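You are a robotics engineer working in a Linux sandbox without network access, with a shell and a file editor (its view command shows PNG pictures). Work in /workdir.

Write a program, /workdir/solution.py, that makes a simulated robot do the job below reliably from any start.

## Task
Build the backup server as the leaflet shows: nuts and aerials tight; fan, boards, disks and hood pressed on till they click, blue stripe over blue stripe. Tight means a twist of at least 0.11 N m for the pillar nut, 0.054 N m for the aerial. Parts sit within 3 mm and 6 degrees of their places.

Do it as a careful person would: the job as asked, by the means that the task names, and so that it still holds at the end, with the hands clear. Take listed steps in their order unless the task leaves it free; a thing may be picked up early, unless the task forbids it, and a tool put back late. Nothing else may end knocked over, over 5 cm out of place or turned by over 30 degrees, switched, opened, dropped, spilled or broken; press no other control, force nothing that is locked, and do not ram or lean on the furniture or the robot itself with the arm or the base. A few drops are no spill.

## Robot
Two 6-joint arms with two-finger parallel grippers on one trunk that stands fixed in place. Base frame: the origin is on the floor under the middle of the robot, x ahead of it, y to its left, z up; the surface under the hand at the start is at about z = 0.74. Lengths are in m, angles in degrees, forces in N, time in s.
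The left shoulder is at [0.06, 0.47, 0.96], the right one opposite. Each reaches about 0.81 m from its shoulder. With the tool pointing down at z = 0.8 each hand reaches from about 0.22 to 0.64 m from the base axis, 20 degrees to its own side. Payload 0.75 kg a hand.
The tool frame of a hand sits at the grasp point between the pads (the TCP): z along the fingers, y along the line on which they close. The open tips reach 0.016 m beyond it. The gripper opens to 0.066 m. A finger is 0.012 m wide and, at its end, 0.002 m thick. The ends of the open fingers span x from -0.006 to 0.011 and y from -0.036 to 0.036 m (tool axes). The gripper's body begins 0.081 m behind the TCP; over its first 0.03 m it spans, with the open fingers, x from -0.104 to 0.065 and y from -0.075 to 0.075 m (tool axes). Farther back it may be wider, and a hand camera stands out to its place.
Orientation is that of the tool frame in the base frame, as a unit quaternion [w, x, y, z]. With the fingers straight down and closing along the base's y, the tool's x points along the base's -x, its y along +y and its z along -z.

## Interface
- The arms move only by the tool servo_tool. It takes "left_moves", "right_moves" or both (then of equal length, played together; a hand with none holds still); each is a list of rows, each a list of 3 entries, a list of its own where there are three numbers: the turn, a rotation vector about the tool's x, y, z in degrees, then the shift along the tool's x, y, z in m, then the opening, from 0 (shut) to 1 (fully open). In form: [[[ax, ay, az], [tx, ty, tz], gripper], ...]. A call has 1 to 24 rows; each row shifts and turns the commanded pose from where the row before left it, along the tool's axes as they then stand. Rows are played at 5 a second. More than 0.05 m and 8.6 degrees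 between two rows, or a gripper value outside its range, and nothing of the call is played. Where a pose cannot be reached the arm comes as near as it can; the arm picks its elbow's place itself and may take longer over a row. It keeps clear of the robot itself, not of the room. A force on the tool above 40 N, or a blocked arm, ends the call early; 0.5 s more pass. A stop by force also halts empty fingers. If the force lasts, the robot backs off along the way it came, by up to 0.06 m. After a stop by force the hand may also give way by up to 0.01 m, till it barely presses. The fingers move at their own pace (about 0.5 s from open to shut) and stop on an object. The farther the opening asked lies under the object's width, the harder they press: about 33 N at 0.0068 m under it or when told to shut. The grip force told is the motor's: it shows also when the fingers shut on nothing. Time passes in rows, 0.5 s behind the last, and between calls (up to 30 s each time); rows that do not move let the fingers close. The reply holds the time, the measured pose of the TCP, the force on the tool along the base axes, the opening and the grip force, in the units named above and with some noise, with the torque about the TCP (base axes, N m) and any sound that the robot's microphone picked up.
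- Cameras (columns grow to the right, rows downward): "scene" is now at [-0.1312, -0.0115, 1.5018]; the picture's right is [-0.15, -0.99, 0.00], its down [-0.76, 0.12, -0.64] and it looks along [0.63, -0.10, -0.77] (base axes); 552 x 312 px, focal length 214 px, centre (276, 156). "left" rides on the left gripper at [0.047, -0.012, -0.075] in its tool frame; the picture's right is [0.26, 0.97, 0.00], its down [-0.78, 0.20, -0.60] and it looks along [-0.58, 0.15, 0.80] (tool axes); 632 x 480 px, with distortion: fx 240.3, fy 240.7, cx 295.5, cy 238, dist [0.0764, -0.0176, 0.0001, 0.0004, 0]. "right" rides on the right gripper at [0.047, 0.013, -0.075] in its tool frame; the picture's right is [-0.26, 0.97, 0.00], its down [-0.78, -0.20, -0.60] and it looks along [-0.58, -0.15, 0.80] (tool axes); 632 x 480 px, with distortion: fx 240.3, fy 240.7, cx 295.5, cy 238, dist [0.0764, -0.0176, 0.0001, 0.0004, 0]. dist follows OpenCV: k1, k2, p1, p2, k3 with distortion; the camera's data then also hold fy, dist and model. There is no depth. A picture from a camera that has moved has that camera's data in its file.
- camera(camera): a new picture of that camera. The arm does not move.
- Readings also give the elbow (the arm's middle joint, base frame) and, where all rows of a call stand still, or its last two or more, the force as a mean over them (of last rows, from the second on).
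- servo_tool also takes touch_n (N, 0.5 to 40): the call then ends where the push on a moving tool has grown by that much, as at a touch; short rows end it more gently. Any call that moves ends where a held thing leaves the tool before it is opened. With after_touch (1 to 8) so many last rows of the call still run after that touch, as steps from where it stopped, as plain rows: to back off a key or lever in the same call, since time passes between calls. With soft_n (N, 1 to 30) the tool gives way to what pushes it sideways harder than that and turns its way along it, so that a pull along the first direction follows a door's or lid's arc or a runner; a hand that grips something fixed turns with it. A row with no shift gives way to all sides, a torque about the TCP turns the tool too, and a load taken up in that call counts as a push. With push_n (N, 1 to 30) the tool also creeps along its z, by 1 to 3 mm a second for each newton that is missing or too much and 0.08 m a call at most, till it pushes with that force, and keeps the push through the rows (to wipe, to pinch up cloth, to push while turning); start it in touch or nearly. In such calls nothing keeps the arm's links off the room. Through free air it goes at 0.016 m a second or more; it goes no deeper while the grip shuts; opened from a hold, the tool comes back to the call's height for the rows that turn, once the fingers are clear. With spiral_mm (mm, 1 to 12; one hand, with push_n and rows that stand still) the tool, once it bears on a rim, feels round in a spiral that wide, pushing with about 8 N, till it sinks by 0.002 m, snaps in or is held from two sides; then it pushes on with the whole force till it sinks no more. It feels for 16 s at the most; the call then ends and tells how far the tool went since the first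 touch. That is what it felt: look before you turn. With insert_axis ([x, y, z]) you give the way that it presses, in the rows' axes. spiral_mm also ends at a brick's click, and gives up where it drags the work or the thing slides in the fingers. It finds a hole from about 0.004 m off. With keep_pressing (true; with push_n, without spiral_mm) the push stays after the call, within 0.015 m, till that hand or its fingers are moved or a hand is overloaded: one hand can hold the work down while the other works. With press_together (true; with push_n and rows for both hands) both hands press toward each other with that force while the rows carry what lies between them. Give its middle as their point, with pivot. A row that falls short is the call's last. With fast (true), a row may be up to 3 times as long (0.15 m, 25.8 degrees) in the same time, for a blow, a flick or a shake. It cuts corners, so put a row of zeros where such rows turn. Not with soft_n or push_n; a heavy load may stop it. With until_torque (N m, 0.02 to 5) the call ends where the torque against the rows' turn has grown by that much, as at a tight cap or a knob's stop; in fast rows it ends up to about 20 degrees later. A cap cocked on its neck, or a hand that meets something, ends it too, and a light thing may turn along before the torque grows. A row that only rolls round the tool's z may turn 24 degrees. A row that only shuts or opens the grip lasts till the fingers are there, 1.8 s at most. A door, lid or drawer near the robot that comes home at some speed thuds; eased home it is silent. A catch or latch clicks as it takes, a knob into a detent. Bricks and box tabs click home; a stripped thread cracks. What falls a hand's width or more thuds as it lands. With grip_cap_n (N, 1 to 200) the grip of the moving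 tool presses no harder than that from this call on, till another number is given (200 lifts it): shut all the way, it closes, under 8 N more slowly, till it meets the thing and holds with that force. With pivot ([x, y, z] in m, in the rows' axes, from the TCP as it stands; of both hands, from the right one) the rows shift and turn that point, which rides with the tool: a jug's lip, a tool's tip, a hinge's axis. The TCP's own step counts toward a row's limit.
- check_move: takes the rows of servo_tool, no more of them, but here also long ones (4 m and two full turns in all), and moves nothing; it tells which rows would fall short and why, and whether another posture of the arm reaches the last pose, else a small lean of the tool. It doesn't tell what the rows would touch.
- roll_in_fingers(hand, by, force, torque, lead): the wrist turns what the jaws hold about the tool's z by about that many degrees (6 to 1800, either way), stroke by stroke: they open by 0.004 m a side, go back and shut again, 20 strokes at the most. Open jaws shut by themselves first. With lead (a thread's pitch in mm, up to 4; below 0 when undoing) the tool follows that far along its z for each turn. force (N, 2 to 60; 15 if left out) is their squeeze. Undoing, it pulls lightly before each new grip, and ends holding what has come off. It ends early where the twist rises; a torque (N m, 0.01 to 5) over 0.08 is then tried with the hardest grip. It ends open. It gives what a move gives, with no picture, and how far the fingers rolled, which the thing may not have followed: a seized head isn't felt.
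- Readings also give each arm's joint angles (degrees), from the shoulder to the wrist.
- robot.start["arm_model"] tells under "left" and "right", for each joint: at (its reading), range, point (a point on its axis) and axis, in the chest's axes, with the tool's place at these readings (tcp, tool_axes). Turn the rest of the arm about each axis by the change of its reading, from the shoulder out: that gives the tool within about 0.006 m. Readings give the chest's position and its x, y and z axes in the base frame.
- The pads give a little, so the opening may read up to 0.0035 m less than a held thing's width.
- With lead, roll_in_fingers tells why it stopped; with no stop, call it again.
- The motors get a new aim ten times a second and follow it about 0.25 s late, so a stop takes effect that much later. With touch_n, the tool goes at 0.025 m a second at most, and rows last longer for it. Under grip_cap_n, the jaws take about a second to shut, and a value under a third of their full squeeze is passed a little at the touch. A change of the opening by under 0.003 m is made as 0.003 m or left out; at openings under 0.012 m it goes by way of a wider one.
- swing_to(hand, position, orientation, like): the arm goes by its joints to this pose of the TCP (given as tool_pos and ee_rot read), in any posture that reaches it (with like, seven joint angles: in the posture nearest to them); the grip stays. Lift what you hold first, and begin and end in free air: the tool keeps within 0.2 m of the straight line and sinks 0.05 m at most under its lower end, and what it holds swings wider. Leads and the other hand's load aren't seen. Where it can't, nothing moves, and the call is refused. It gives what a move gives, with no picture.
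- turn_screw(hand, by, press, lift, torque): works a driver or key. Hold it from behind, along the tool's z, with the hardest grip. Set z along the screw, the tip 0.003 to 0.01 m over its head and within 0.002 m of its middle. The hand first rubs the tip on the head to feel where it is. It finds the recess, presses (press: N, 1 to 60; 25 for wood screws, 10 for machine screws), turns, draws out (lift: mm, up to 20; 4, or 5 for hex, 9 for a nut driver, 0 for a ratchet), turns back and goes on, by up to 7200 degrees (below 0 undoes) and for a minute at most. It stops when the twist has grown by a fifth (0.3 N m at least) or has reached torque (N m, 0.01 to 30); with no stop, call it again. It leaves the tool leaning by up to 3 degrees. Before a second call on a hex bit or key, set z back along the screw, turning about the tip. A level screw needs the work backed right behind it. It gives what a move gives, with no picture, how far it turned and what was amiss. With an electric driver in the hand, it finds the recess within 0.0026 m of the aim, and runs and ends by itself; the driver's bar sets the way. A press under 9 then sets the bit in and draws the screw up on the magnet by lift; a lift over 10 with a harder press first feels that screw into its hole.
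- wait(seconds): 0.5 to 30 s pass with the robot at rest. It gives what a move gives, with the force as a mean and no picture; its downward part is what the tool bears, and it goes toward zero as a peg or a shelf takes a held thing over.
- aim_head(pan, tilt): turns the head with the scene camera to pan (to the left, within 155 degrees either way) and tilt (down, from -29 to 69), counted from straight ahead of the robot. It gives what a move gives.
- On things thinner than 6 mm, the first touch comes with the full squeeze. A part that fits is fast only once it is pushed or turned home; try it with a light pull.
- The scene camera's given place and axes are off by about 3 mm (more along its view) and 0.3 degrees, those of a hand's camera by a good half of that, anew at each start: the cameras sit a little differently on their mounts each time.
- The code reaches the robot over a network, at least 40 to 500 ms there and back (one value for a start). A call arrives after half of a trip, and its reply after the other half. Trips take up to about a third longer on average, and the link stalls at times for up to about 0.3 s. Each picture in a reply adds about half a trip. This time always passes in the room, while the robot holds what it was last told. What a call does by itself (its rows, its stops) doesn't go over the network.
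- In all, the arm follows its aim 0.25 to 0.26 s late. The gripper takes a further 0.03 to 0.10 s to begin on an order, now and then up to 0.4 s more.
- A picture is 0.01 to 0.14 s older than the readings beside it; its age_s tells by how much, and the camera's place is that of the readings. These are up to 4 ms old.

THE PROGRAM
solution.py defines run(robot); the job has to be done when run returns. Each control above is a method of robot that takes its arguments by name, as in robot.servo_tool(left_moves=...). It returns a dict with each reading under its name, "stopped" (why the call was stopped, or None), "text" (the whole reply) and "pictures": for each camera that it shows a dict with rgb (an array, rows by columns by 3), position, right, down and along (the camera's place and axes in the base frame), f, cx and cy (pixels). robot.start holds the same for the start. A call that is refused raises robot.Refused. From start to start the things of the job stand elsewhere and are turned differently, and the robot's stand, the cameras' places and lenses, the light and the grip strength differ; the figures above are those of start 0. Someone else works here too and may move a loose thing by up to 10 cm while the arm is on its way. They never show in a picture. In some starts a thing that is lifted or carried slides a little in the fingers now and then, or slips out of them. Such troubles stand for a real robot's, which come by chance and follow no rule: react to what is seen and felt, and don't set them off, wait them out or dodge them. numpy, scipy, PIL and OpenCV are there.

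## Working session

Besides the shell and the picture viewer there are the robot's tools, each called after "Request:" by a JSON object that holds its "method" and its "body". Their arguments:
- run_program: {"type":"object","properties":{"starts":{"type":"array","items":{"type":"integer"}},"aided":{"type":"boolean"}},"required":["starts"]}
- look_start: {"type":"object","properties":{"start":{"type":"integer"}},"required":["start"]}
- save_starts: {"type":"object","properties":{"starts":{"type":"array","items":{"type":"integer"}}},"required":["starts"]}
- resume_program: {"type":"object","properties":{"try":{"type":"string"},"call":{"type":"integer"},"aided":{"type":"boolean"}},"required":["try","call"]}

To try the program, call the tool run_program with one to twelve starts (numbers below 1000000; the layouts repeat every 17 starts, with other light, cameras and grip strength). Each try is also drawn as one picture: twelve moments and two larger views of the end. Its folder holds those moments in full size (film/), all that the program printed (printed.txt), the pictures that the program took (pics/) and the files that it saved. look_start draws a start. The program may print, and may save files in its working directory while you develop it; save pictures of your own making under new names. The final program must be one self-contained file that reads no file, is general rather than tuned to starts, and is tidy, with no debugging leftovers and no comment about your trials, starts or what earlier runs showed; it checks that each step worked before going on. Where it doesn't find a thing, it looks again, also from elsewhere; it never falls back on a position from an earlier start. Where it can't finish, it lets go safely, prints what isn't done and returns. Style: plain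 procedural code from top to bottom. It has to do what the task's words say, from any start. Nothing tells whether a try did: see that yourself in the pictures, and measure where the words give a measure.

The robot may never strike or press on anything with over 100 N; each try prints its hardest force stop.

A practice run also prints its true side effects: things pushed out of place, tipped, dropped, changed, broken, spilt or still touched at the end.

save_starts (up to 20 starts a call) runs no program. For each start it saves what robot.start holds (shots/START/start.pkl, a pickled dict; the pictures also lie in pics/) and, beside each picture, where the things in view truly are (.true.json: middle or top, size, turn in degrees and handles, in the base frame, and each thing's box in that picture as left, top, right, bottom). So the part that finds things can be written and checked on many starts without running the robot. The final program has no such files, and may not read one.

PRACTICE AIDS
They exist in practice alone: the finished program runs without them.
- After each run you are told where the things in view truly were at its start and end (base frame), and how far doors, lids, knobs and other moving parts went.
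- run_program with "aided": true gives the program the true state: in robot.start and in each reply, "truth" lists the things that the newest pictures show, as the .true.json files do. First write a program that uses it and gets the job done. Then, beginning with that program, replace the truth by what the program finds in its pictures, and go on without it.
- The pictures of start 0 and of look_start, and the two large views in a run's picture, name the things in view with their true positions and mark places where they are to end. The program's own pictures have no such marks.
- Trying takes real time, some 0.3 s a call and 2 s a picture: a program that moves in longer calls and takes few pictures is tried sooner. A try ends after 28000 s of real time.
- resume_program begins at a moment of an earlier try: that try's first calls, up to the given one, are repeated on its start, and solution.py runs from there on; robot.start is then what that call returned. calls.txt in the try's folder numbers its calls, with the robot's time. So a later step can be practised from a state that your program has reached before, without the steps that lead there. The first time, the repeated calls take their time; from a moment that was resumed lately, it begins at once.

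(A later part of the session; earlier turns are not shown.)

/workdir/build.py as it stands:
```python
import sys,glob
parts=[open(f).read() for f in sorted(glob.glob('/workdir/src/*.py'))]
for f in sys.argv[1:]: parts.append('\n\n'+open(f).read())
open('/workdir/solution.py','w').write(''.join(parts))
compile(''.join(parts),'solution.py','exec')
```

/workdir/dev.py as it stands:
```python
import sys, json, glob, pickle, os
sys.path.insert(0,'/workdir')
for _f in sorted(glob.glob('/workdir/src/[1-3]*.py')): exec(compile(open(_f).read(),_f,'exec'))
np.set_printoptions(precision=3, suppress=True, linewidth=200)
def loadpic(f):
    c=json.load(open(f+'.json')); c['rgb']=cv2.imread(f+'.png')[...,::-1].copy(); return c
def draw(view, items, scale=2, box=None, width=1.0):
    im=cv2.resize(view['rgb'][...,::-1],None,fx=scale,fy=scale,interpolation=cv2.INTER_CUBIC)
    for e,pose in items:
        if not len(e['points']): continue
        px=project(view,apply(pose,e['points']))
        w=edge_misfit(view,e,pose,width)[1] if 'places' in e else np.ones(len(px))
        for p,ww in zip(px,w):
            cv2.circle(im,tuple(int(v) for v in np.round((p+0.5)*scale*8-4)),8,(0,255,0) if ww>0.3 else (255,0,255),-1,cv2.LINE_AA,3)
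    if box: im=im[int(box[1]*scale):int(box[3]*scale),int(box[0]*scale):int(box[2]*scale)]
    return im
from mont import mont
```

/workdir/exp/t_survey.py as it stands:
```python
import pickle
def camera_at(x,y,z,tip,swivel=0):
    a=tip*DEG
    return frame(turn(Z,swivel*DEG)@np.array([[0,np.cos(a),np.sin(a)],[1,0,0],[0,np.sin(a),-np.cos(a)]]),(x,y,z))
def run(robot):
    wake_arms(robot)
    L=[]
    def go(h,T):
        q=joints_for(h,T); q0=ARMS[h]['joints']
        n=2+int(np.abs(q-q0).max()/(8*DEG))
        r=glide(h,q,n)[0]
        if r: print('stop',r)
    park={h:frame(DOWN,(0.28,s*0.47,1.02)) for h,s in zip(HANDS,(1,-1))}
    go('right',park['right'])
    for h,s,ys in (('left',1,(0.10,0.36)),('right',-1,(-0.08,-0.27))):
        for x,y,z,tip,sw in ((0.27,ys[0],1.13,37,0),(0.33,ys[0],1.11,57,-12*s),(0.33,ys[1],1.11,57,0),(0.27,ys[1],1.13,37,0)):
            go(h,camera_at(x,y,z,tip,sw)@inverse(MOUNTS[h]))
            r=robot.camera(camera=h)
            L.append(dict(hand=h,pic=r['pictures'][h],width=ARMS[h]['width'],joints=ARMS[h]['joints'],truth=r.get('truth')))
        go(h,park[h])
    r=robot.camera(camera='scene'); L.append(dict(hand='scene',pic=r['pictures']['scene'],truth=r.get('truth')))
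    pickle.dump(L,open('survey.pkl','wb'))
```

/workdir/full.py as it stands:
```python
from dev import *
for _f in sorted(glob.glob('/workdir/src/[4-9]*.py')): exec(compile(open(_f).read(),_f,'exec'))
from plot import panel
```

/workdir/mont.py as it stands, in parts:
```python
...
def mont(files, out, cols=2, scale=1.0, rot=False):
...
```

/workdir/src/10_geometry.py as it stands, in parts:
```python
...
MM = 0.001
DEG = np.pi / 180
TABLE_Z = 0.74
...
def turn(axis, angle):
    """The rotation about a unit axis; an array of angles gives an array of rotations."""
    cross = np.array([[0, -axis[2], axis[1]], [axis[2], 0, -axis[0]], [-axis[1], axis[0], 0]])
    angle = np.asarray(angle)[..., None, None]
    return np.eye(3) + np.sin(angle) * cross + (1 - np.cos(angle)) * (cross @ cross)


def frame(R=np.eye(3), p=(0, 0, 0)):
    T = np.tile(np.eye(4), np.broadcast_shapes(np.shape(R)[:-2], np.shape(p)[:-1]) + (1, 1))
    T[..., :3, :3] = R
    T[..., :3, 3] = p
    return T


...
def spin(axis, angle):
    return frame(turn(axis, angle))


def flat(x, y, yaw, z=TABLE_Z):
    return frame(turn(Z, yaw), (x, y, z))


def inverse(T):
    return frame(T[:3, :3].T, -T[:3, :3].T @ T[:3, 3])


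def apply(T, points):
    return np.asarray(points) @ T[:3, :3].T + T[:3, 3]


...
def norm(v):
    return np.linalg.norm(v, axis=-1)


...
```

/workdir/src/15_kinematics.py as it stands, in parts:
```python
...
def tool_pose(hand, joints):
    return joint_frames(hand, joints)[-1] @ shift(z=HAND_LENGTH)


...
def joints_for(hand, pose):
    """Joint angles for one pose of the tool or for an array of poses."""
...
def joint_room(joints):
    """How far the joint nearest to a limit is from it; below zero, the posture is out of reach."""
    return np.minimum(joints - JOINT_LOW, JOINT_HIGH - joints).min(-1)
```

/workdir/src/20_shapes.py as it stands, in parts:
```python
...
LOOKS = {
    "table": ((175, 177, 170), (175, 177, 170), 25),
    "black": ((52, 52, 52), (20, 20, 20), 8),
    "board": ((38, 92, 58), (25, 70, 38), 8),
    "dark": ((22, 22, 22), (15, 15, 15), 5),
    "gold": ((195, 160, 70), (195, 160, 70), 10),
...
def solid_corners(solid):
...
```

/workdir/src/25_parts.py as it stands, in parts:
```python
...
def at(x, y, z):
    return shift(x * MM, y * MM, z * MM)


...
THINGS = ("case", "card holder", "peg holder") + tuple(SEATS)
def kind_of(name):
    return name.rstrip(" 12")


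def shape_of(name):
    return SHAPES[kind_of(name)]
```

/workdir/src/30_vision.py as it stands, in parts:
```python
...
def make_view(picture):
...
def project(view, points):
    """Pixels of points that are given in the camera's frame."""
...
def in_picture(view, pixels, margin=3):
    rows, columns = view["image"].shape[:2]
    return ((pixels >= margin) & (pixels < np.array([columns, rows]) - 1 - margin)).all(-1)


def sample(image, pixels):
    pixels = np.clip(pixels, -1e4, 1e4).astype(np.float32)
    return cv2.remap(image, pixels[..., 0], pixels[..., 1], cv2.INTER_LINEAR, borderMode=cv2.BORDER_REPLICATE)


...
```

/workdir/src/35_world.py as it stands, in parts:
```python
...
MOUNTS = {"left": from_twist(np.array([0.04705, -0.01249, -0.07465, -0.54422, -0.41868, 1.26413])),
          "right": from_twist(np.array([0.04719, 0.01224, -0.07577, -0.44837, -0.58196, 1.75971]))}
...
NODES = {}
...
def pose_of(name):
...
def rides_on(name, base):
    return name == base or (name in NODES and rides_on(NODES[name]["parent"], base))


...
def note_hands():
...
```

View /workdir/v/a.png

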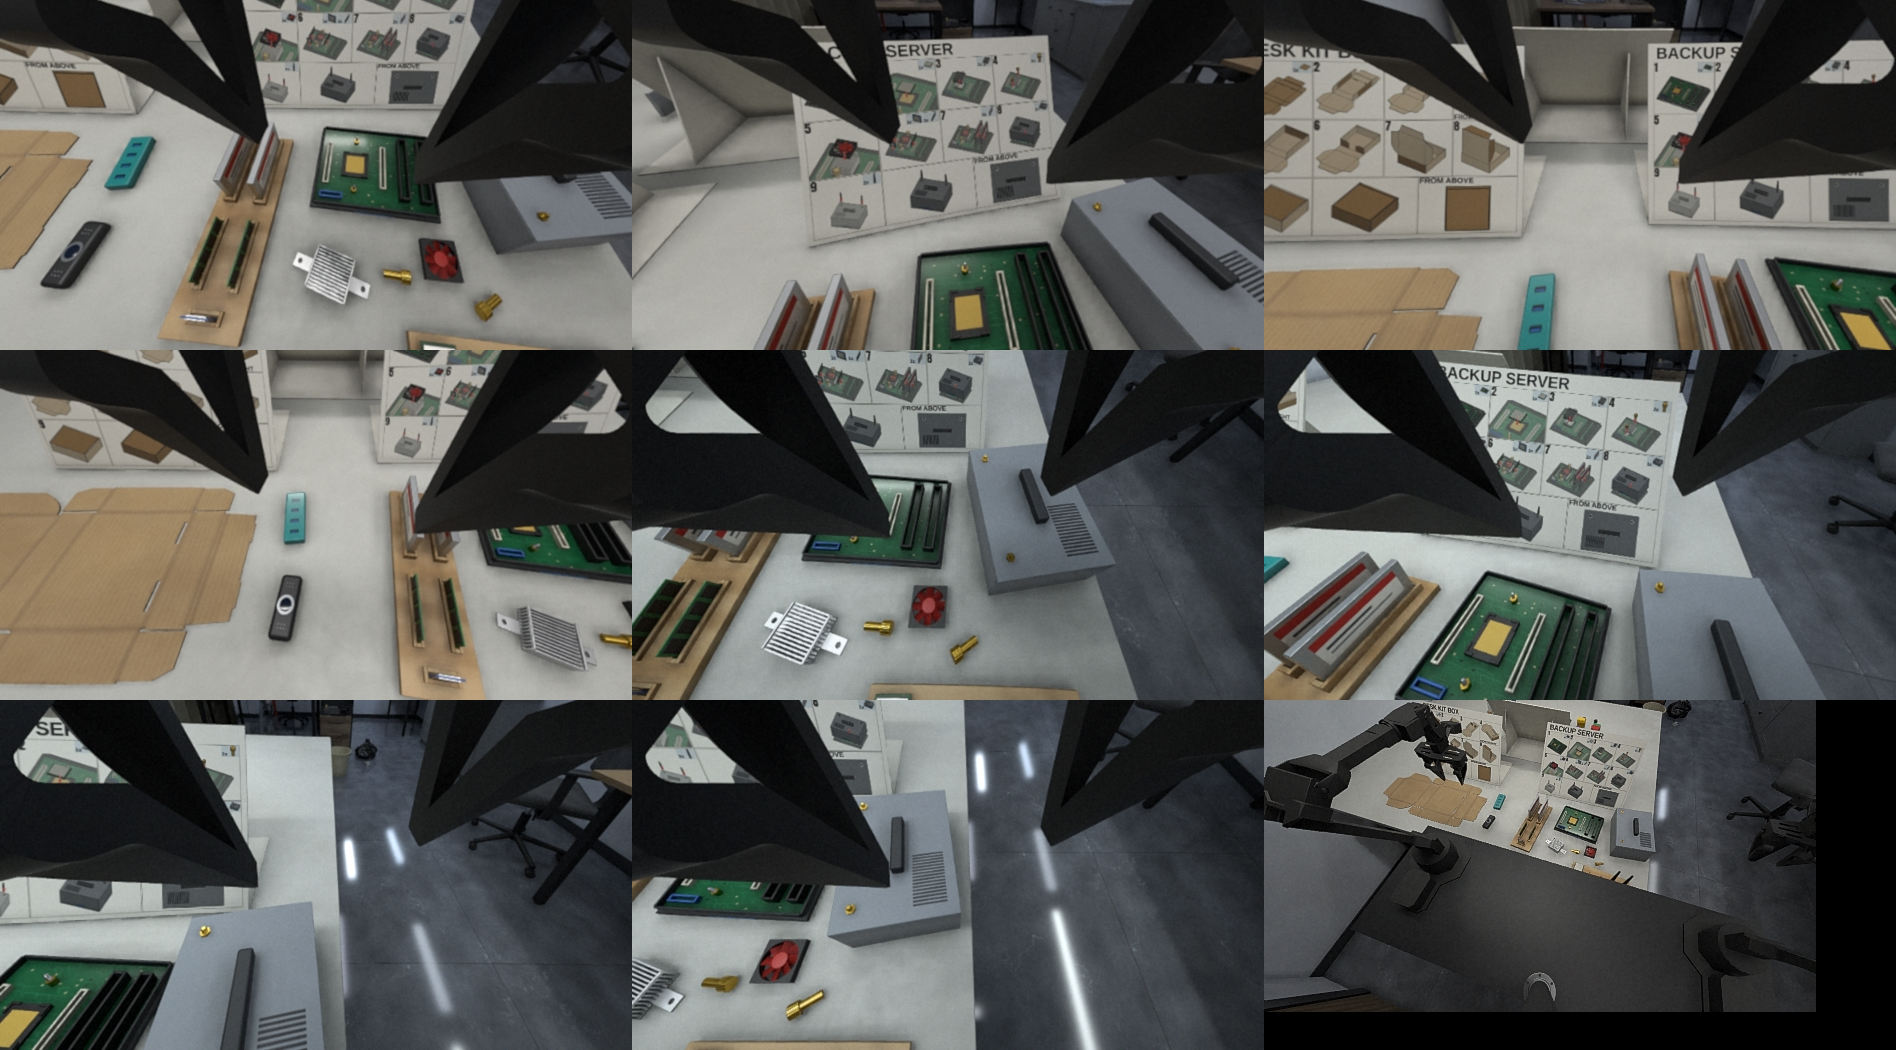

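```bash
cd /workdir && cat > /tmp/z.py <<'E'
import sys; sys.path.insert(0,'/workdir')
from full import *
for s in (0,3,6,8):
    L=pickle.load(open('runs/016_start%s/survey.pkl'%s,'rb')); v=make_view(L[-1]['pic']); g=v['image'].mean(2)
    out=[]
    for c in range(170,300,25):
        r=290
        while g[r,c]<100 and r>0: r-=1
        ray=v['told'][:3,:3]@np.r_[(np.array([c,r+0.5])-v['centre'])/v['focal'],1]
        out.append(v['told'][:3,3]+ray*(0.833-v['told'][2,3])/ray[2])
    print(s,np.round(out,3)[:,:2].tolist())
def camera_at(x,y,z,tip,swivel=0):
    a=tip*DEG
    return frame(turn(Z,swivel*DEG)@np.array([[0,np.cos(a),np.sin(a)],[1,0,0],[0,np.sin(a),-np.cos(a)]]),(x,y,z))
for h,rows in (('left',((0.30,0.13,1.09,22,0),(0.31,0.10,1.12,48,-10),(0.33,0.33,1.12,50,5),(0.29,0.32,1.13,28,0))),('right',((0.30,-0.13,1.09,20,0),(0.28,-0.06,1.12,38,10),(0.34,-0.14,1.12,52,0)))):
    for r in rows:
        T=camera_at(*r)@inverse(MOUNTS[h]); q=joints_for(h,T); print(h,T[:3,3],q/DEG,joint_room(q)/DEG)
E
python3 /tmp/z.py
```

```text
0 [[0.18, 0.283], [0.182, 0.205], [0.18, 0.126], [0.181, 0.044], [0.183, -0.039], [0.181, -0.124]]
3 [[0.213, 0.243], [0.212, 0.169], [0.214, 0.093], [0.212, 0.015], [0.214, -0.065], [0.213, -0.146]]
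6 [[0.183, 0.581], [0.18, 0.466], [0.182, 0.358], [0.179, 0.252], [-0.187, 0.024], [0.178, 0.055]]
8 [[0.221, 0.287], [0.222, 0.203], [0.222, 0.117], [0.223, 0.027], [0.223, -0.067], [0.224, -0.164]]
left [0.328 0.13  1.005] [-46.843  21.778  71.615 -10.714  96.629 -32.311] 23.37076685381284
left [0.371 0.089 1.056] [-53.894  21.408  61.95    7.836  88.427 -28.707] 25.95022904983291
left [0.394 0.336 1.059] [-25.627  -7.445  99.771   6.947  76.234 -16.767] 43.765863071806955
left [0.327 0.32  1.049] [-26.793  -4.986  98.357  -3.908  94.356 -11.989] 25.643671252792466
right [ 0.325 -0.13   1.003] [46.568 22.391 71.395 12.079 97.657 32.125] 22.3434712845451
right [ 0.33  -0.051  1.045] [57.643 29.62  50.053 -1.052 99.413 32.612] 14.053194944691029
right [ 0.407 -0.14   1.06 ] [ 48.319  16.679  69.074 -11.506  84.021  33.647] 33.073813338165266
```

```bash
cd /workdir && python3 - <<'E'
s=open('exp/t_survey.py').read()
a=s.index("    for h,s,ys"); b=s.index("            go(h,camera_at")
s=s[:a]+"""    for h,rows in (('left',((0.30,0.13,1.09,22,0),(0.31,0.10,1.12,48,-10),(0.33,0.33,1.12,50,5),(0.29,0.32,1.13,28,0))),('right',((0.30,-0.13,1.09,20,0),(0.28,-0.06,1.12,38,10),(0.34,-0.14,1.12,52,0)))):
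        for x,y,z,tip,sw in rows:
"""+s[b:]
open('exp/t_survey.py','w').write(s)
E
python3 build.py exp/t_survey.py
```

```text
(no output)
```

Request:
{"method": "run_program", "body": {"starts": [23,9,10,11,12,13,14,15,16], "aided": true}}

```text
start 23: the program ran to its end; ended at 31 s after 20 calls; force stops 0; side effects: none; picture: runs/017_start23/film.png
truly, at the start (base frame, m): server case middle [0.448, 0.027, 0.757], turned -95.0 degrees; processor middle [0.224, -0.019, 0.764], turned -93.0 degrees; heat sink middle [0.301, 0.097, 0.753], turned 161.0 degrees; pillar nut middle [0.301, 0.011, 0.747], turned 133.0 degrees; pillar nut middle [0.276, -0.096, 0.747], turned 67.0 degrees; cooling fan middle [0.321, -0.05, 0.746], turned 87.0 degrees; memory module middle [0.324, 0.255, 0.769], turned -95.0 degrees; memory module middle [0.321, 0.211, 0.769], turned -95.0 degrees; wireless card middle [0.26, 0.239, 0.77], turned -95.0 degrees; hard disk middle [0.441, 0.244, 0.789], turned -95.0 degrees; hard disk middle [0.437, 0.201, 0.789], turned -95.0 degrees; server hood middle [0.438, -0.192, 0.792], turned 7.0 degrees; aerial middle [0.216, -0.156, 0.796], turned -93.0 degrees; aerial middle [0.214, -0.201, 0.796], turned -93.0 degrees; peg holder middle [0.219, -0.106, 0.751], turned -93.0 degrees; slotted holder middle [0.372, 0.228, 0.754], turned -95.0 degrees
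truly, at the end (base frame, m): server case middle [0.448, 0.027, 0.757], turned -95.0 degrees; processor middle [0.224, -0.019, 0.764], turned -93.0 degrees; heat sink middle [0.301, 0.097, 0.753], turned 161.0 degrees; pillar nut middle [0.301, 0.011, 0.747], turned 133.0 degrees; pillar nut middle [0.276, -0.096, 0.747], turned 67.0 degrees; cooling fan middle [0.321, -0.05, 0.746], turned 87.0 degrees; memory module middle [0.324, 0.255, 0.769], turned -95.0 degrees; memory module middle [0.321, 0.211, 0.769], turned -95.0 degrees; wireless card middle [0.26, 0.239, 0.77], turned -95.0 degrees; hard disk middle [0.441, 0.244, 0.789], turned -95.0 degrees; hard disk middle [0.437, 0.201, 0.789], turned -95.0 degrees; server hood middle [0.438, -0.192, 0.792], turned 7.0 degrees; aerial middle [0.216, -0.156, 0.796], turned -93.0 degrees; aerial middle [0.214, -0.201, 0.796], turned -93.0 degrees; webcam middle [0.325, 0.425, 0.749], turned -6.0 degrees; brown pizza box left front ear middle [0.278, 0.581, 0.741], turned to -0.0 degrees (shut 90.0, open 0.0)
truly, parts that move: brown pizza box left front ear turns from 90 (shut) to 0 (open) degrees: -0 at the start, -0 to -0 on the way, -0 at the end

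start 9: the program ran to its end; ended at 31 s after 20 calls; force stops 0; side effects: none; picture: runs/017_start9/film.png
truly, at the start (base frame, m): server case middle [0.487, 0.055, 0.757], turned -79.0 degrees; processor middle [0.308, -0.07, 0.764], turned -96.0 degrees; heat sink middle [0.302, 0.138, 0.753], turned -105.0 degrees; pillar nut middle [0.358, 0.041, 0.747], turned -159.0 degrees; pillar nut middle [0.243, 0.069, 0.753], turned -173.0 degrees; cooling fan middle [0.268, 0.045, 0.746], turned -111.0 degrees; memory module middle [0.34, 0.284, 0.769], turned -97.0 degrees; memory module middle [0.334, 0.241, 0.769], turned -97.0 degrees; wireless card middle [0.274, 0.27, 0.77], turned -97.0 degrees; hard disk middle [0.456, 0.271, 0.789], turned -97.0 degrees; hard disk middle [0.451, 0.227, 0.789], turned -97.0 degrees; server hood middle [0.47, -0.177, 0.792], turned 175.0 degrees; aerial middle [0.294, -0.207, 0.796], turned -96.0 degrees; aerial middle [0.29, -0.251, 0.796], turned -96.0 degrees; peg holder middle [0.299, -0.157, 0.751], turned -96.0 degrees; usb hub middle [0.505, 0.43, 0.748], turned 5.0 degrees
truly, at the end (base frame, m): server case middle [0.487, 0.055, 0.757], turned -79.0 degrees; processor middle [0.308, -0.07, 0.764], turned -96.0 degrees; heat sink middle [0.302, 0.138, 0.753], turned -105.0 degrees; pillar nut middle [0.358, 0.041, 0.747], turned -159.0 degrees; pillar nut middle [0.243, 0.069, 0.753], turned -173.0 degrees; cooling fan middle [0.268, 0.045, 0.746], turned -111.0 degrees; memory module middle [0.34, 0.284, 0.769], turned -97.0 degrees; memory module middle [0.334, 0.241, 0.769], turned -97.0 degrees; wireless card middle [0.274, 0.27, 0.77], turned -97.0 degrees; hard disk middle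 [0.456, 0.271, 0.789], turned -97.0 degrees; hard disk middle [0.451, 0.227, 0.789], turned -97.0 degrees; server hood middle [0.47, -0.177, 0.792], turned 175.0 degrees; aerial middle [0.294, -0.207, 0.796], turned -96.0 degrees; aerial middle [0.29, -0.251, 0.796], turned -96.0 degrees; webcam middle [0.375, 0.425, 0.749], turned -6.0 degrees; brown pizza box left front ear middle [0.328, 0.581, 0.741], turned to -0.0 degrees (shut 90.0, open 0.0)
truly, parts that move: brown pizza box left front ear turns from 90 (shut) to 0 (open) degrees: -0 at the start, -0 to -0 on the way, -0 at the end

start 10: the program ran to its end; ended at 30 s after 20 calls; force stops 0; side effects: none; picture: runs/017_start10/film.png
truly, at the start (base frame, m): server case middle [0.449, 0.006, 0.757], turned 0.0 degrees; processor middle [0.233, -0.073, 0.764], turned -80.0 degrees; heat sink middle [0.255, 0.1, 0.753], turned 95.0 degrees; pillar nut middle [0.54, -0.119, 0.747], turned 69.0 degrees; cooling fan middle [0.24, 0.018, 0.746], turned 142.0 degrees; memory module middle [0.336, 0.235, 0.769], turned -95.0 degrees; memory module middle [0.333, 0.191, 0.769], turned -95.0 degrees; wireless card middle [0.271, 0.218, 0.77], turned -95.0 degrees; hard disk middle [0.453, 0.226, 0.789], turned -95.0 degrees; hard disk middle [0.449, 0.182, 0.789], turned -95.0 degrees; server hood middle [0.404, -0.201, 0.792], turned 102.0 degrees; aerial middle [0.255, -0.208, 0.796], turned -80.0 degrees; aerial middle [0.263, -0.252, 0.796], turned -80.0 degrees; slotted holder middle [0.384, 0.209, 0.754], turned -95.0 degrees; peg holder middle [0.247, -0.159, 0.751], turned -80.0 degrees; webcam middle [0.325, 0.375, 0.749], turned -6.0 degrees
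truly, at the end (base frame, m): server case middle [0.449, 0.006, 0.757], turned 0.0 degrees; processor middle [0.233, -0.073, 0.764], turned -80.0 degrees; heat sink middle [0.255, 0.1, 0.753], turned 95.0 degrees; pillar nut middle [0.54, -0.119, 0.747], turned 69.0 degrees; cooling fan middle [0.24, 0.018, 0.746], turned 142.0 degrees; memory module middle [0.336, 0.235, 0.769], turned -95.0 degrees; memory module middle [0.333, 0.191, 0.769], turned -95.0 degrees; wireless card middle [0.271, 0.218, 0.77], turned -95.0 degrees; hard disk middle [0.453, 0.226, 0.789], turned -95.0 degrees; hard disk middle [0.449, 0.182, 0.789], turned -95.0 degrees; server hood middle [0.404, -0.201, 0.792], turned 102.0 degrees; aerial middle [0.255, -0.208, 0.796], turned -80.0 degrees; aerial middle [0.263, -0.252, 0.796], turned -80.0 degrees; brown pizza box left front ear middle [0.278, 0.531, 0.741], turned to -0.0 degrees (shut 90.0, open 0.0); webcam middle [0.325, 0.375, 0.749], turned -6.0 degrees; brown pizza box inner wall middle [0.385, 0.474, 0.741], turned to -0.0 degrees (shut 90.0, open 0.0)
truly, parts that move: brown pizza box left front ear turns from 90 (shut) to 0 (open) degrees: -0 at the start, -0 to -0 on the way, -0 at the end; brown pizza box inner wall turns from 90 (shut) to 0 (open) degrees: -0 at the start, -0 to -0 on the way, -0 at the end

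start 11: the program ran to its end; ended at 37 s after 20 calls; force stops 0; side effects: none; picture: runs/017_start11/film.png
truly, at the start (base frame, m): server case middle [0.526, 0.024, 0.757], turned -92.0 degrees; processor middle [0.3, -0.076, 0.764], turned -87.0 degrees; heat sink middle [0.3, 0.107, 0.753], turned -88.0 degrees; pillar nut middle [0.272, 0.22, 0.747], turned 148.0 degrees; pillar nut middle [0.237, 0.202, 0.747], turned -156.0 degrees; cooling fan middle [0.311, -0.007, 0.746], turned -86.0 degrees; memory module middle [0.401, 0.262, 0.769], turned -79.0 degrees; memory module middle [0.41, 0.219, 0.769], turned -79.0 degrees; wireless card middle [0.344, 0.228, 0.77], turned -79.0 degrees; hard disk middle [0.516, 0.285, 0.789], turned -79.0 degrees; hard disk middle [0.525, 0.241, 0.789], turned -79.0 degrees; server hood middle [0.48, -0.185, 0.792], turned -1.0 degrees; aerial middle [0.308, -0.213, 0.796], turned -87.0 degrees; aerial middle [0.31, -0.258, 0.796], turned -87.0 degrees; slotted holder middle [0.454, 0.25, 0.754], turned -79.0 degrees; peg holder middle [0.305, -0.163, 0.751], turned -87.0 degrees
truly, at the end (base frame, m): server case middle [0.526, 0.024, 0.757], turned -92.0 degrees; processor middle [0.3, -0.076, 0.764], turned -87.0 degrees; heat sink middle [0.3, 0.107, 0.753], turned -88.0 degrees; pillar nut middle [0.272, 0.22, 0.747], turned 148.0 degrees; pillar nut middle [0.237, 0.202, 0.747], turned -156.0 degrees; cooling fan middle [0.311, -0.007, 0.746], turned -86.0 degrees; memory module middle [0.401, 0.262, 0.769], turned -79.0 degrees; memory module middle [0.41, 0.219, 0.769], turned -79.0 degrees; wireless card middle [0.344, 0.228, 0.77], turned -79.0 degrees; hard disk middle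 [0.516, 0.285, 0.789], turned -79.0 degrees; hard disk middle [0.525, 0.241, 0.789], turned -79.0 degrees; server hood middle [0.48, -0.185, 0.792], turned -1.0 degrees; aerial middle [0.308, -0.213, 0.796], turned -87.0 degrees; aerial middle [0.31, -0.258, 0.796], turned -87.0 degrees; webcam middle [0.375, 0.425, 0.749], turned -6.0 degrees; brown pizza box left front ear middle [0.328, 0.581, 0.741], turned to -0.0 degrees (shut 90.0, open 0.0)
truly, parts that move: brown pizza box left front ear turns from 90 (shut) to 0 (open) degrees: -0 at the start, -0 to -0 on the way, -0 at the end

start 12: the program ran to its end; ended at 30 s after 20 calls; force stops 0; side effects: none; picture: runs/017_start12/film.png
truly, at the start (base frame, m): server case middle [0.492, 0.134, 0.757], turned -85.0 degrees; processor middle [0.306, 0.035, 0.764], turned -86.0 degrees; heat sink middle [0.267, 0.197, 0.753], turned -176.0 degrees; pillar nut middle [0.339, 0.163, 0.747], turned 179.0 degrees; pillar nut middle [0.238, 0.071, 0.747], turned 48.0 degrees; cooling fan middle [0.363, 0.129, 0.746], turned 173.0 degrees; memory module middle [0.394, 0.339, 0.769], turned -78.0 degrees; memory module middle [0.403, 0.296, 0.769], turned -78.0 degrees; wireless card middle [0.337, 0.304, 0.77], turned -78.0 degrees; hard disk middle [0.509, 0.363, 0.789], turned -78.0 degrees; hard disk middle [0.518, 0.319, 0.789], turned -78.0 degrees; server hood middle [0.475, -0.072, 0.792], turned 6.0 degrees; aerial middle [0.316, -0.101, 0.796], turned -86.0 degrees; aerial middle [0.319, -0.146, 0.796], turned -86.0 degrees; peg holder middle [0.312, -0.052, 0.751], turned -86.0 degrees; slotted holder middle [0.447, 0.327, 0.754], turned -78.0 degrees
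truly, at the end (base frame, m): server case middle [0.492, 0.134, 0.757], turned -85.0 degrees; processor middle [0.306, 0.035, 0.764], turned -86.0 degrees; heat sink middle [0.267, 0.197, 0.753], turned -176.0 degrees; pillar nut middle [0.339, 0.163, 0.747], turned 179.0 degrees; pillar nut middle [0.238, 0.071, 0.747], turned 48.0 degrees; cooling fan middle [0.363, 0.129, 0.746], turned 173.0 degrees; memory module middle [0.394, 0.339, 0.769], turned -78.0 degrees; memory module middle [0.403, 0.296, 0.769], turned -78.0 degrees; wireless card middle [0.337, 0.304, 0.77], turned -78.0 degrees; hard disk middle [0.509, 0.363, 0.789], turned -78.0 degrees; hard disk middle [0.518, 0.319, 0.789], turned -78.0 degrees; server hood middle [0.475, -0.072, 0.792], turned 6.0 degrees; aerial middle [0.316, -0.101, 0.796], turned -86.0 degrees; aerial middle [0.319, -0.146, 0.796], turned -86.0 degrees; webcam middle [0.375, 0.525, 0.749], turned -6.0 degrees; brown pizza box left front ear middle [0.328, 0.681, 0.741], turned to -0.0 degrees (shut 90.0, open 0.0)
truly, parts that move: brown pizza box left front ear turns from 90 (shut) to 0 (open) degrees: -0 at the start, -0 to -0 on the way, -0 at the end

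start 13: the program ran to its end; ended at 35 s after 20 calls; force stops 0; side effects: none; picture: runs/017_start13/film.png
truly, at the start (base frame, m): server case middle [0.523, 0.093, 0.757], turned -89.0 degrees; processor middle [0.329, 0.008, 0.764], turned -90.0 degrees; heat sink middle [0.339, 0.149, 0.753], turned 20.0 degrees; pillar nut middle [0.417, 0.046, 0.747], turned -6.0 degrees; pillar nut middle [0.64, 0.035, 0.747], turned -137.0 degrees; cooling fan middle [0.533, 0.368, 0.746], turned -159.0 degrees; memory module middle [0.46, 0.296, 0.769], turned -90.0 degrees; memory module middle [0.459, 0.252, 0.769], turned -90.0 degrees; wireless card middle [0.397, 0.275, 0.77], turned -90.0 degrees; hard disk middle [0.577, 0.296, 0.789], turned -90.0 degrees; hard disk middle [0.576, 0.252, 0.789], turned -90.0 degrees; server hood middle [0.517, -0.133, 0.792], turned 6.0 degrees; aerial middle [0.329, -0.129, 0.796], turned -90.0 degrees; aerial middle [0.329, -0.174, 0.796], turned -90.0 degrees; peg holder middle [0.329, -0.079, 0.751], turned -90.0 degrees; slotted holder middle [0.509, 0.274, 0.754], turned -90.0 degrees
truly, at the end (base frame, m): server case middle [0.523, 0.093, 0.757], turned -89.0 degrees; processor middle [0.329, 0.008, 0.764], turned -90.0 degrees; heat sink middle [0.339, 0.149, 0.753], turned 20.0 degrees; pillar nut middle [0.64, 0.035, 0.747], turned -137.0 degrees; cooling fan middle [0.533, 0.368, 0.746], turned -159.0 degrees; memory module middle [0.46, 0.296, 0.769], turned -90.0 degrees; memory module middle [0.459, 0.252, 0.769], turned -90.0 degrees; wireless card middle [0.397, 0.275, 0.77], turned -90.0 degrees; hard disk middle [0.577, 0.296, 0.789], turned -90.0 degrees; hard disk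 middle [0.576, 0.252, 0.789], turned -90.0 degrees; server hood middle [0.517, -0.133, 0.792], turned 6.0 degrees; aerial middle [0.329, -0.129, 0.796], turned -90.0 degrees; aerial middle [0.329, -0.174, 0.796], turned -90.0 degrees; webcam middle [0.425, 0.475, 0.749], turned -6.0 degrees; brown pizza box left front ear middle [0.378, 0.631, 0.741], turned to -0.0 degrees (shut 90.0, open 0.0); brown pizza box inner wall middle [0.485, 0.574, 0.741], turned to -0.0 degrees (shut 90.0, open 0.0)
truly, parts that move: brown pizza box left front ear turns from 90 (shut) to 0 (open) degrees: -0 at the start, -0 to -0 on the way, -0 at the end; brown pizza box inner wall turns from 90 (shut) to 0 (open) degrees: -0 at the start, -0 to -0 on the way, -0 at the end

start 14: the program ran to its end; ended at 33 s after 20 calls; force stops 0; side effects: none; picture: runs/017_start14/film.png
truly, at the start (base frame, m): server case middle [0.512, 0.005, 0.757], turned -101.0 degrees; processor middle [0.339, -0.114, 0.764], turned -96.0 degrees; heat sink middle [0.393, 0.302, 0.753], turned 91.0 degrees; pillar nut middle [0.385, 0.069, 0.747], turned 178.0 degrees; pillar nut middle [0.291, 0.157, 0.747], turned 172.0 degrees; cooling fan middle [0.368, 0.031, 0.746], turned -115.0 degrees; memory module middle [0.454, 0.213, 0.769], turned -91.0 degrees; memory module middle [0.453, 0.169, 0.769], turned -91.0 degrees; wireless card middle [0.391, 0.192, 0.77], turned -91.0 degrees; hard disk middle [0.571, 0.21, 0.789], turned -91.0 degrees; hard disk middle [0.57, 0.166, 0.789], turned -91.0 degrees; server hood middle [0.495, -0.243, 0.792], turned -5.0 degrees; aerial middle [0.326, -0.25, 0.796], turned -96.0 degrees; aerial middle [0.322, -0.295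, 0.796], turned -96.0 degrees; peg holder middle [0.331, -0.2, 0.751], turned -96.0 degrees; slotted holder middle [0.503, 0.19, 0.754], turned -91.0 degrees
truly, at the end (base frame, m): server case middle [0.512, 0.005, 0.757], turned -101.0 degrees; processor middle [0.339, -0.114, 0.764], turned -96.0 degrees; heat sink middle [0.393, 0.302, 0.753], turned 91.0 degrees; pillar nut middle [0.291, 0.157, 0.747], turned 172.0 degrees; cooling fan middle [0.368, 0.031, 0.746], turned -115.0 degrees; memory module middle [0.454, 0.213, 0.769], turned -91.0 degrees; memory module middle [0.453, 0.169, 0.769], turned -91.0 degrees; wireless card middle [0.391, 0.192, 0.77], turned -91.0 degrees; hard disk middle [0.571, 0.21, 0.789], turned -91.0 degrees; hard disk middle [0.57, 0.166, 0.789], turned -91.0 degrees; server hood middle [0.495, -0.243, 0.792], turned -5.0 degrees; aerial middle [0.326, -0.25, 0.796], turned -96.0 degrees; aerial middle [0.322, -0.295, 0.796], turned -96.0 degrees; brown pizza box left front ear middle [0.378, 0.531, 0.741], turned to -0.0 degrees (shut 90.0, open 0.0); webcam middle [0.425, 0.375, 0.749], turned -6.0 degrees; brown pizza box left side middle [0.378, 0.638, 0.741], turned to -0.0 degrees (shut 90.0, open 0.0)
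truly, parts that move: brown pizza box left front ear turns from 90 (shut) to 0 (open) degrees: -0 at the start, -0 to -0 on the way, -0 at the end; brown pizza box left side turns from 90 (shut) to 0 (open) degrees: -0 at the start, -0 to -0 on the way, -0 at the end

start 15: the program ran to its end; ended at 32 s after 20 calls; force stops 0; side effects: none; picture: runs/017_start15/film.png
truly, at the start (base frame, m): server case middle [0.539, 0.049, 0.757], turned -113.0 degrees; processor middle [0.378, -0.056, 0.764], turned -90.0 degrees; heat sink middle [0.348, 0.127, 0.753], turned -82.0 degrees; pillar nut middle [0.307, -0.177, 0.747], turned -124.0 degrees; pillar nut middle [0.339, 0.022, 0.747], turned -111.0 degrees; cooling fan middle [0.315, 0.305, 0.746], turned 151.0 degrees; memory module middle [0.455, 0.274, 0.769], turned -75.0 degrees; memory module middle [0.467, 0.232, 0.769], turned -75.0 degrees; wireless card middle [0.4, 0.237, 0.77], turned -75.0 degrees; hard disk middle [0.569, 0.304, 0.789], turned -75.0 degrees; hard disk middle [0.58, 0.261, 0.789], turned -75.0 degrees; server hood middle [0.55, -0.173, 0.792], turned -2.0 degrees; aerial middle [0.379, -0.193, 0.796], turned -90.0 degrees; aerial middle [0.38, -0.238, 0.796], turned -90.0 degrees; peg holder middle [0.379, -0.143, 0.751], turned -90.0 degrees; slotted holder middle [0.509, 0.266, 0.754], turned -75.0 degrees
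truly, at the end (base frame, m): server case middle [0.539, 0.049, 0.757], turned -113.0 degrees; processor middle [0.378, -0.056, 0.764], turned -90.0 degrees; heat sink middle [0.348, 0.127, 0.753], turned -82.0 degrees; pillar nut middle [0.307, -0.177, 0.747], turned -124.0 degrees; pillar nut middle [0.339, 0.022, 0.747], turned -111.0 degrees; cooling fan middle [0.315, 0.305, 0.746], turned 151.0 degrees; memory module middle [0.455, 0.274, 0.769], turned -75.0 degrees; memory module middle [0.467, 0.232, 0.769], turned -75.0 degrees; wireless card middle [0.4, 0.237, 0.77], turned -75.0 degrees; hard disk middle [0.569, 0.304, 0.789], turned -75.0 degrees; hard disk middle [0.58, 0.261, 0.789], turned -75.0 degrees; server hood middle [0.55, -0.173, 0.792], turned -2.0 degrees; aerial middle [0.379, -0.193, 0.796], turned -90.0 degrees; aerial middle [0.38, -0.238, 0.796], turned -90.0 degrees; webcam middle [0.425, 0.425, 0.749], turned -6.0 degrees; brown pizza box left front ear middle [0.378, 0.581, 0.741], turned to -0.0 degrees (shut 90.0, open 0.0)
truly, parts that move: brown pizza box left front ear turns from 90 (shut) to 0 (open) degrees: -0 at the start, -0 to -0 on the way, -0 at the end

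start 16: the program ran to its end; ended at 32 s after 20 calls; force stops 0; side effects: none; picture: runs/017_start16/film.png
truly, at the start (base frame, m): server case middle [0.478, 0.073, 0.757], turned -81.0 degrees; processor middle [0.304, 0.021, 0.764], turned -90.0 degrees; heat sink middle [0.317, 0.16, 0.753], turned -90.0 degrees; pillar nut middle [0.232, 0.072, 0.747], turned 163.0 degrees; pillar nut middle [0.236, 0.128, 0.747], turned -118.0 degrees; cooling fan middle [0.301, 0.368, 0.746], turned -30.0 degrees; memory module middle [0.389, 0.283, 0.769], turned -89.0 degrees; memory module middle [0.389, 0.239, 0.769], turned -89.0 degrees; wireless card middle [0.326, 0.26, 0.77], turned -89.0 degrees; hard disk middle [0.506, 0.284, 0.789], turned -89.0 degrees; hard disk middle [0.506, 0.24, 0.789], turned -89.0 degrees; server hood middle [0.462, -0.14, 0.792], turned 1.0 degrees; aerial middle [0.304, -0.116, 0.796], turned -90.0 degrees; aerial middle [0.305, -0.161, 0.796], turned -90.0 degrees; peg holder middle [0.304, -0.066, 0.751], turned -90.0 degrees; slotted holder middle [0.438, 0.261, 0.754], turned -89.0 degrees
truly, at the end (base frame, m): server case middle [0.478, 0.073, 0.757], turned -81.0 degrees; processor middle [0.304, 0.021, 0.764], turned -90.0 degrees; heat sink middle [0.317, 0.16, 0.753], turned -90.0 degrees; pillar nut middle [0.232, 0.072, 0.747], turned 163.0 degrees; pillar nut middle [0.236, 0.128, 0.747], turned -118.0 degrees; cooling fan middle [0.301, 0.368, 0.746], turned -30.0 degrees; memory module middle [0.389, 0.283, 0.769], turned -89.0 degrees; memory module middle [0.389, 0.239, 0.769], turned -89.0 degrees; wireless card middle [0.326, 0.26, 0.77], turned -89.0 degrees; hard disk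 middle [0.506, 0.284, 0.789], turned -89.0 degrees; hard disk middle [0.506, 0.24, 0.789], turned -89.0 degrees; server hood middle [0.462, -0.14, 0.792], turned 1.0 degrees; aerial middle [0.304, -0.116, 0.796], turned -90.0 degrees; aerial middle [0.305, -0.161, 0.796], turned -90.0 degrees; webcam middle [0.375, 0.475, 0.749], turned -6.0 degrees; brown pizza box left front ear middle [0.328, 0.631, 0.741], turned to -0.0 degrees (shut 90.0, open 0.0)
truly, parts that move: brown pizza box left front ear turns from 90 (shut) to 0 (open) degrees: -0 at the start, -0 to -0 on the way, -0 at the end
```

```bash
cd /workdir && cat > src/47_search.py <<'E'


# ---------------------------------------------------------------- searching the table

CELL = 3 * MM
CELLS = np.stack(np.meshgrid(np.arange(0.14, 0.72, CELL), np.arange(-0.45, 0.60, CELL), indexing="ij"), -1)
LYING = {"nut": at(0, 0, 4.95) @ spin(Y, 82.3 * DEG), "aerial": at(0, 0, 7.1) @ spin(Y, 91.8 * DEG)}
# The colour that gives a thing away, the height at which it shows (mm), and the turns that its patch leaves open.
SIGNS = {"case": ("board", 10, (0, 180)), "hood": ("hood", 86, (0, 180)), "card holder": ("wood", 14, (0, 180)),
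         "peg holder": ("wood", 14, (0, 180)), "fan": ("red", 10, (0, 22, 45, 67)), "nut": ("brass", 8, (0, 180)),
         "heat sink": ("fins", 20, (0, 22, 45, 67, 90, 112, 135, 157)), "processor": ("board", 2, (0,)),
         "aerial": ("black", 8, (0, 180))}


def tint(rgb):
    """Redness, blueness and brightness, as logarithms against the table's colour."""
    level = np.log((np.asarray(rgb, np.float32) + 8) / (np.array(LOOKS["table"][0], np.float32) + 8))
    return np.stack([level[..., 0] - level[..., 1], level[..., 2] - level[..., 1], level[..., 1]], -1)


def likeness(view, look):
    """How much each pixel looks like this material, from 0 to 1."""
    if "tint" not in view:
        view["tint"] = tint(view["image"] / view["gain"].astype(np.float32))
    aim = tint(LOOKS["table" if look == "fins" else look][0])
    leeway = np.r_[np.array([0.07, 0.07]) + 0.22 * norm(aim[:2]), 0.3 if look in ("table", "hood") else 0.6]
    like = np.exp(-0.5 * (((view["tint"] - aim) / leeway) ** 4).sum(-1)).astype(np.float32)
    if look == "fins":
        grey = np.log(view["rgb"].mean(-1, dtype=np.float32) + 20)
        stripes = cv2.medianBlur(cv2.blur(np.abs(grey - cv2.medianBlur(grey, 5)), (3, 3)), 5)
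        like = cv2.blur(like, (5, 5)) * np.clip(stripes / 0.04 - 0.5, 0, 1)
    return like


def camera_of(view):
    node = NODES[view["hand"]]
    return tool_pose(view["hand"], view["joints"] + node["offsets"]) @ NODES[view["hand"] + " camera"]["pose"]


def table_map(views, look, height):
    """For each cell of the table, the best likeness that any view shows at this height over it."""
    points = np.dstack([CELLS, np.full(CELLS.shape[:2], TABLE_Z + height)])
    best = np.zeros(CELLS.shape[:2], np.float32)
    for view in views:
        seen = apply(inverse(camera_of(view)), points)
        pixels = project(view, seen)
        best = np.maximum(best, sample(likeness(view, look), pixels) * (in_picture(view, pixels) & (seen[..., 2] > 0.05)))
    return best


def stencil(shape, rest, look):
    """The thing from above: positive where it has this look, negative on a band round that patch."""
    corners = apply(rest, [shape["low"], shape["high"]])
    span = np.arange(-1, 1.001, 1 / int(np.abs(corners).max() * 1.5 / CELL + 7)) * int(np.abs(corners).max() * 1.5 / CELL + 7) * CELL
    inside = np.zeros((len(span), len(span)), np.uint8)
    for solid in shape["solids"]:
        if solid["look"] == look:
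            outline = apply(rest, solid_corners(solid))[:, 1::-1] / CELL + len(span) // 2
            cv2.fillConvexPoly(inside, cv2.convexHull(np.round(outline * 16).astype(np.int32)), 1, shift=4)
    band = cv2.dilate(inside, np.ones((11, 11))) - cv2.dilate(inside, np.ones((3, 3)))
    return (inside / inside.sum() - band / band.sum()).astype(np.float32)


def likely_places(name, views, rest, count):
    """The poses on the table at which the views show the most of the thing's colour."""
    look, height, turns = SIGNS[kind_of(name)]
    found = table_map(views, look, height * MM)
    for other in THINGS:
        if other in NODES and other != name and not rides_on(other, "peg holder") and pose_of(other)[2, 3] < TABLE_Z + 0.05:
            local = apply(inverse(pose_of(other)), np.dstack([CELLS, np.full(found.shape, pose_of(other)[2, 3])]))
            if SIGNS.get(kind_of(other), ("",))[0] == look or kind_of(other) in ("hood", "disk"):
                found[((local > shape_of(other)["low"] - CELL) & (local < shape_of(other)["high"] + CELL)).all(-1)] = 0
    kernel = stencil(shape_of(name), rest, look)
    yaws = np.arange(0, 180, 5 if len(turns) < 3 else 30)
    middle = (len(kernel) // 2,) * 2
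    scores = np.array([cv2.filter2D(found, -1, cv2.warpAffine(kernel, cv2.getRotationMatrix2D(middle, float(yaw), 1), kernel.shape),
                                    borderType=cv2.BORDER_CONSTANT) for yaw in yaws])
    best, places = scores.max(0), []
    while len(places) < count and best.max() > 0.15:
        cell = np.unravel_index(best.argmax(), best.shape)
        places.append([flat(*CELLS[cell], (yaws[scores[:, cell[0], cell[1]].argmax()] + extra) * DEG) for extra in turns])
        best[norm(CELLS - CELLS[cell]) < 0.025] = 0
    return places
E
python3 - <<'E'
import sys; sys.path.insert(0,'/workdir')
s=open('/workdir/src/47_search.py').read()
s=s.replace('LYING = {"nut": at(0, 0, 4.95) @ spin(Y, 82.3 * DEG), "aerial": at(0, 0, 7.1) @ spin(Y, 91.8 * DEG)}','LYING = {"nut": at(-20, 0, 4.95) @ spin(Y, 82.3 * DEG), "aerial": at(-40, 0, 7.1) @ spin(Y, 91.8 * DEG)}')
open('/workdir/src/47_search.py','w').write(s)
E
cat > sv.py <<'E'
from full import *
import time
RUNS={s:f'runs/016_start{s}' for s in range(9)}; RUNS.update({s:f'runs/017_start{s}' for s in (23,9,10,11,12,13,14,15,16)})
KIND={'server case':'case','server hood':'hood','slotted holder':'card holder','peg holder':'peg holder','cooling fan':'fan','pillar nut':'nut','heat sink':'heat sink','processor':'processor','aerial':'aerial','hard disk':'disk','memory module':'memory','wireless card':'wireless card'}
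def load_survey(s):
    L=pickle.load(open(RUNS[s]+'/survey.pkl','rb')); V=[]; T={}
    for l in L:
        for t in l['truth']:
            if t['name'] in KIND: T[(KIND[t['name']],)+tuple(np.round(t['centre'],2))]=t
        if l['hand']=='scene': continue
        v=make_view(l['pic']); h=l['hand']; v.update(hand=h,width=l['width'],joints=joints_for(h,v['told']@inverse(MOUNTS[h]))); V.append(v)
    out={}
    for k,t in T.items(): out.setdefault(k[0],[]).append(t)
    return V,out
E
cat > /tmp/z.py <<'E'
import sys; sys.path.insert(0,'/workdir')
from sv import *
ims=[]
for s in map(int,sys.argv[1:]):
    V,T=load_survey(s); note_hands()
    v=V[1]
    for look in ('board','wood','hood','fins','brass','table'): ims.append(cv2.cvtColor((likeness(v,look)[:330]*255).astype(np.uint8),cv2.COLOR_GRAY2BGR)[::-1,::-1])
    v=V[4]
    for look in ('fins','red'): ims.append(cv2.cvtColor((likeness(v,look)[:330]*255).astype(np.uint8),cv2.COLOR_GRAY2BGR)[::-1,::-1])
    ims+= [V[k]['rgb'][:330][::-1,::-1,::-1] for k in (0,1,4,5)]
mont(ims,'v/a.png',4,0.75)
for s in RUNS: print(s,[(t['centre'],t['tilt']) for t in load_survey(s)[1]['nut'] if t['centre'][2]>0.748], len(load_survey(s)[1]['nut']))
E
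python3 /tmp/z.py 9
```

```text
0 [] 2
1 [([0.323, -0.147, 0.761], 82)] 2
2 [] 2
3 [] 2
4 [] 2
5 [([0.358, -0.289, 0.753], 110)] 2
6 [] 2
7 [([0.342, -0.137, 0.761], 82)] 2
8 [] 2
23 [] 2
9 [([0.243, 0.069, 0.753], 112)] 2
10 [] 2
11 [] 2
12 [] 2
13 [] 2
14 [] 2
15 [] 2
16 [] 2
```

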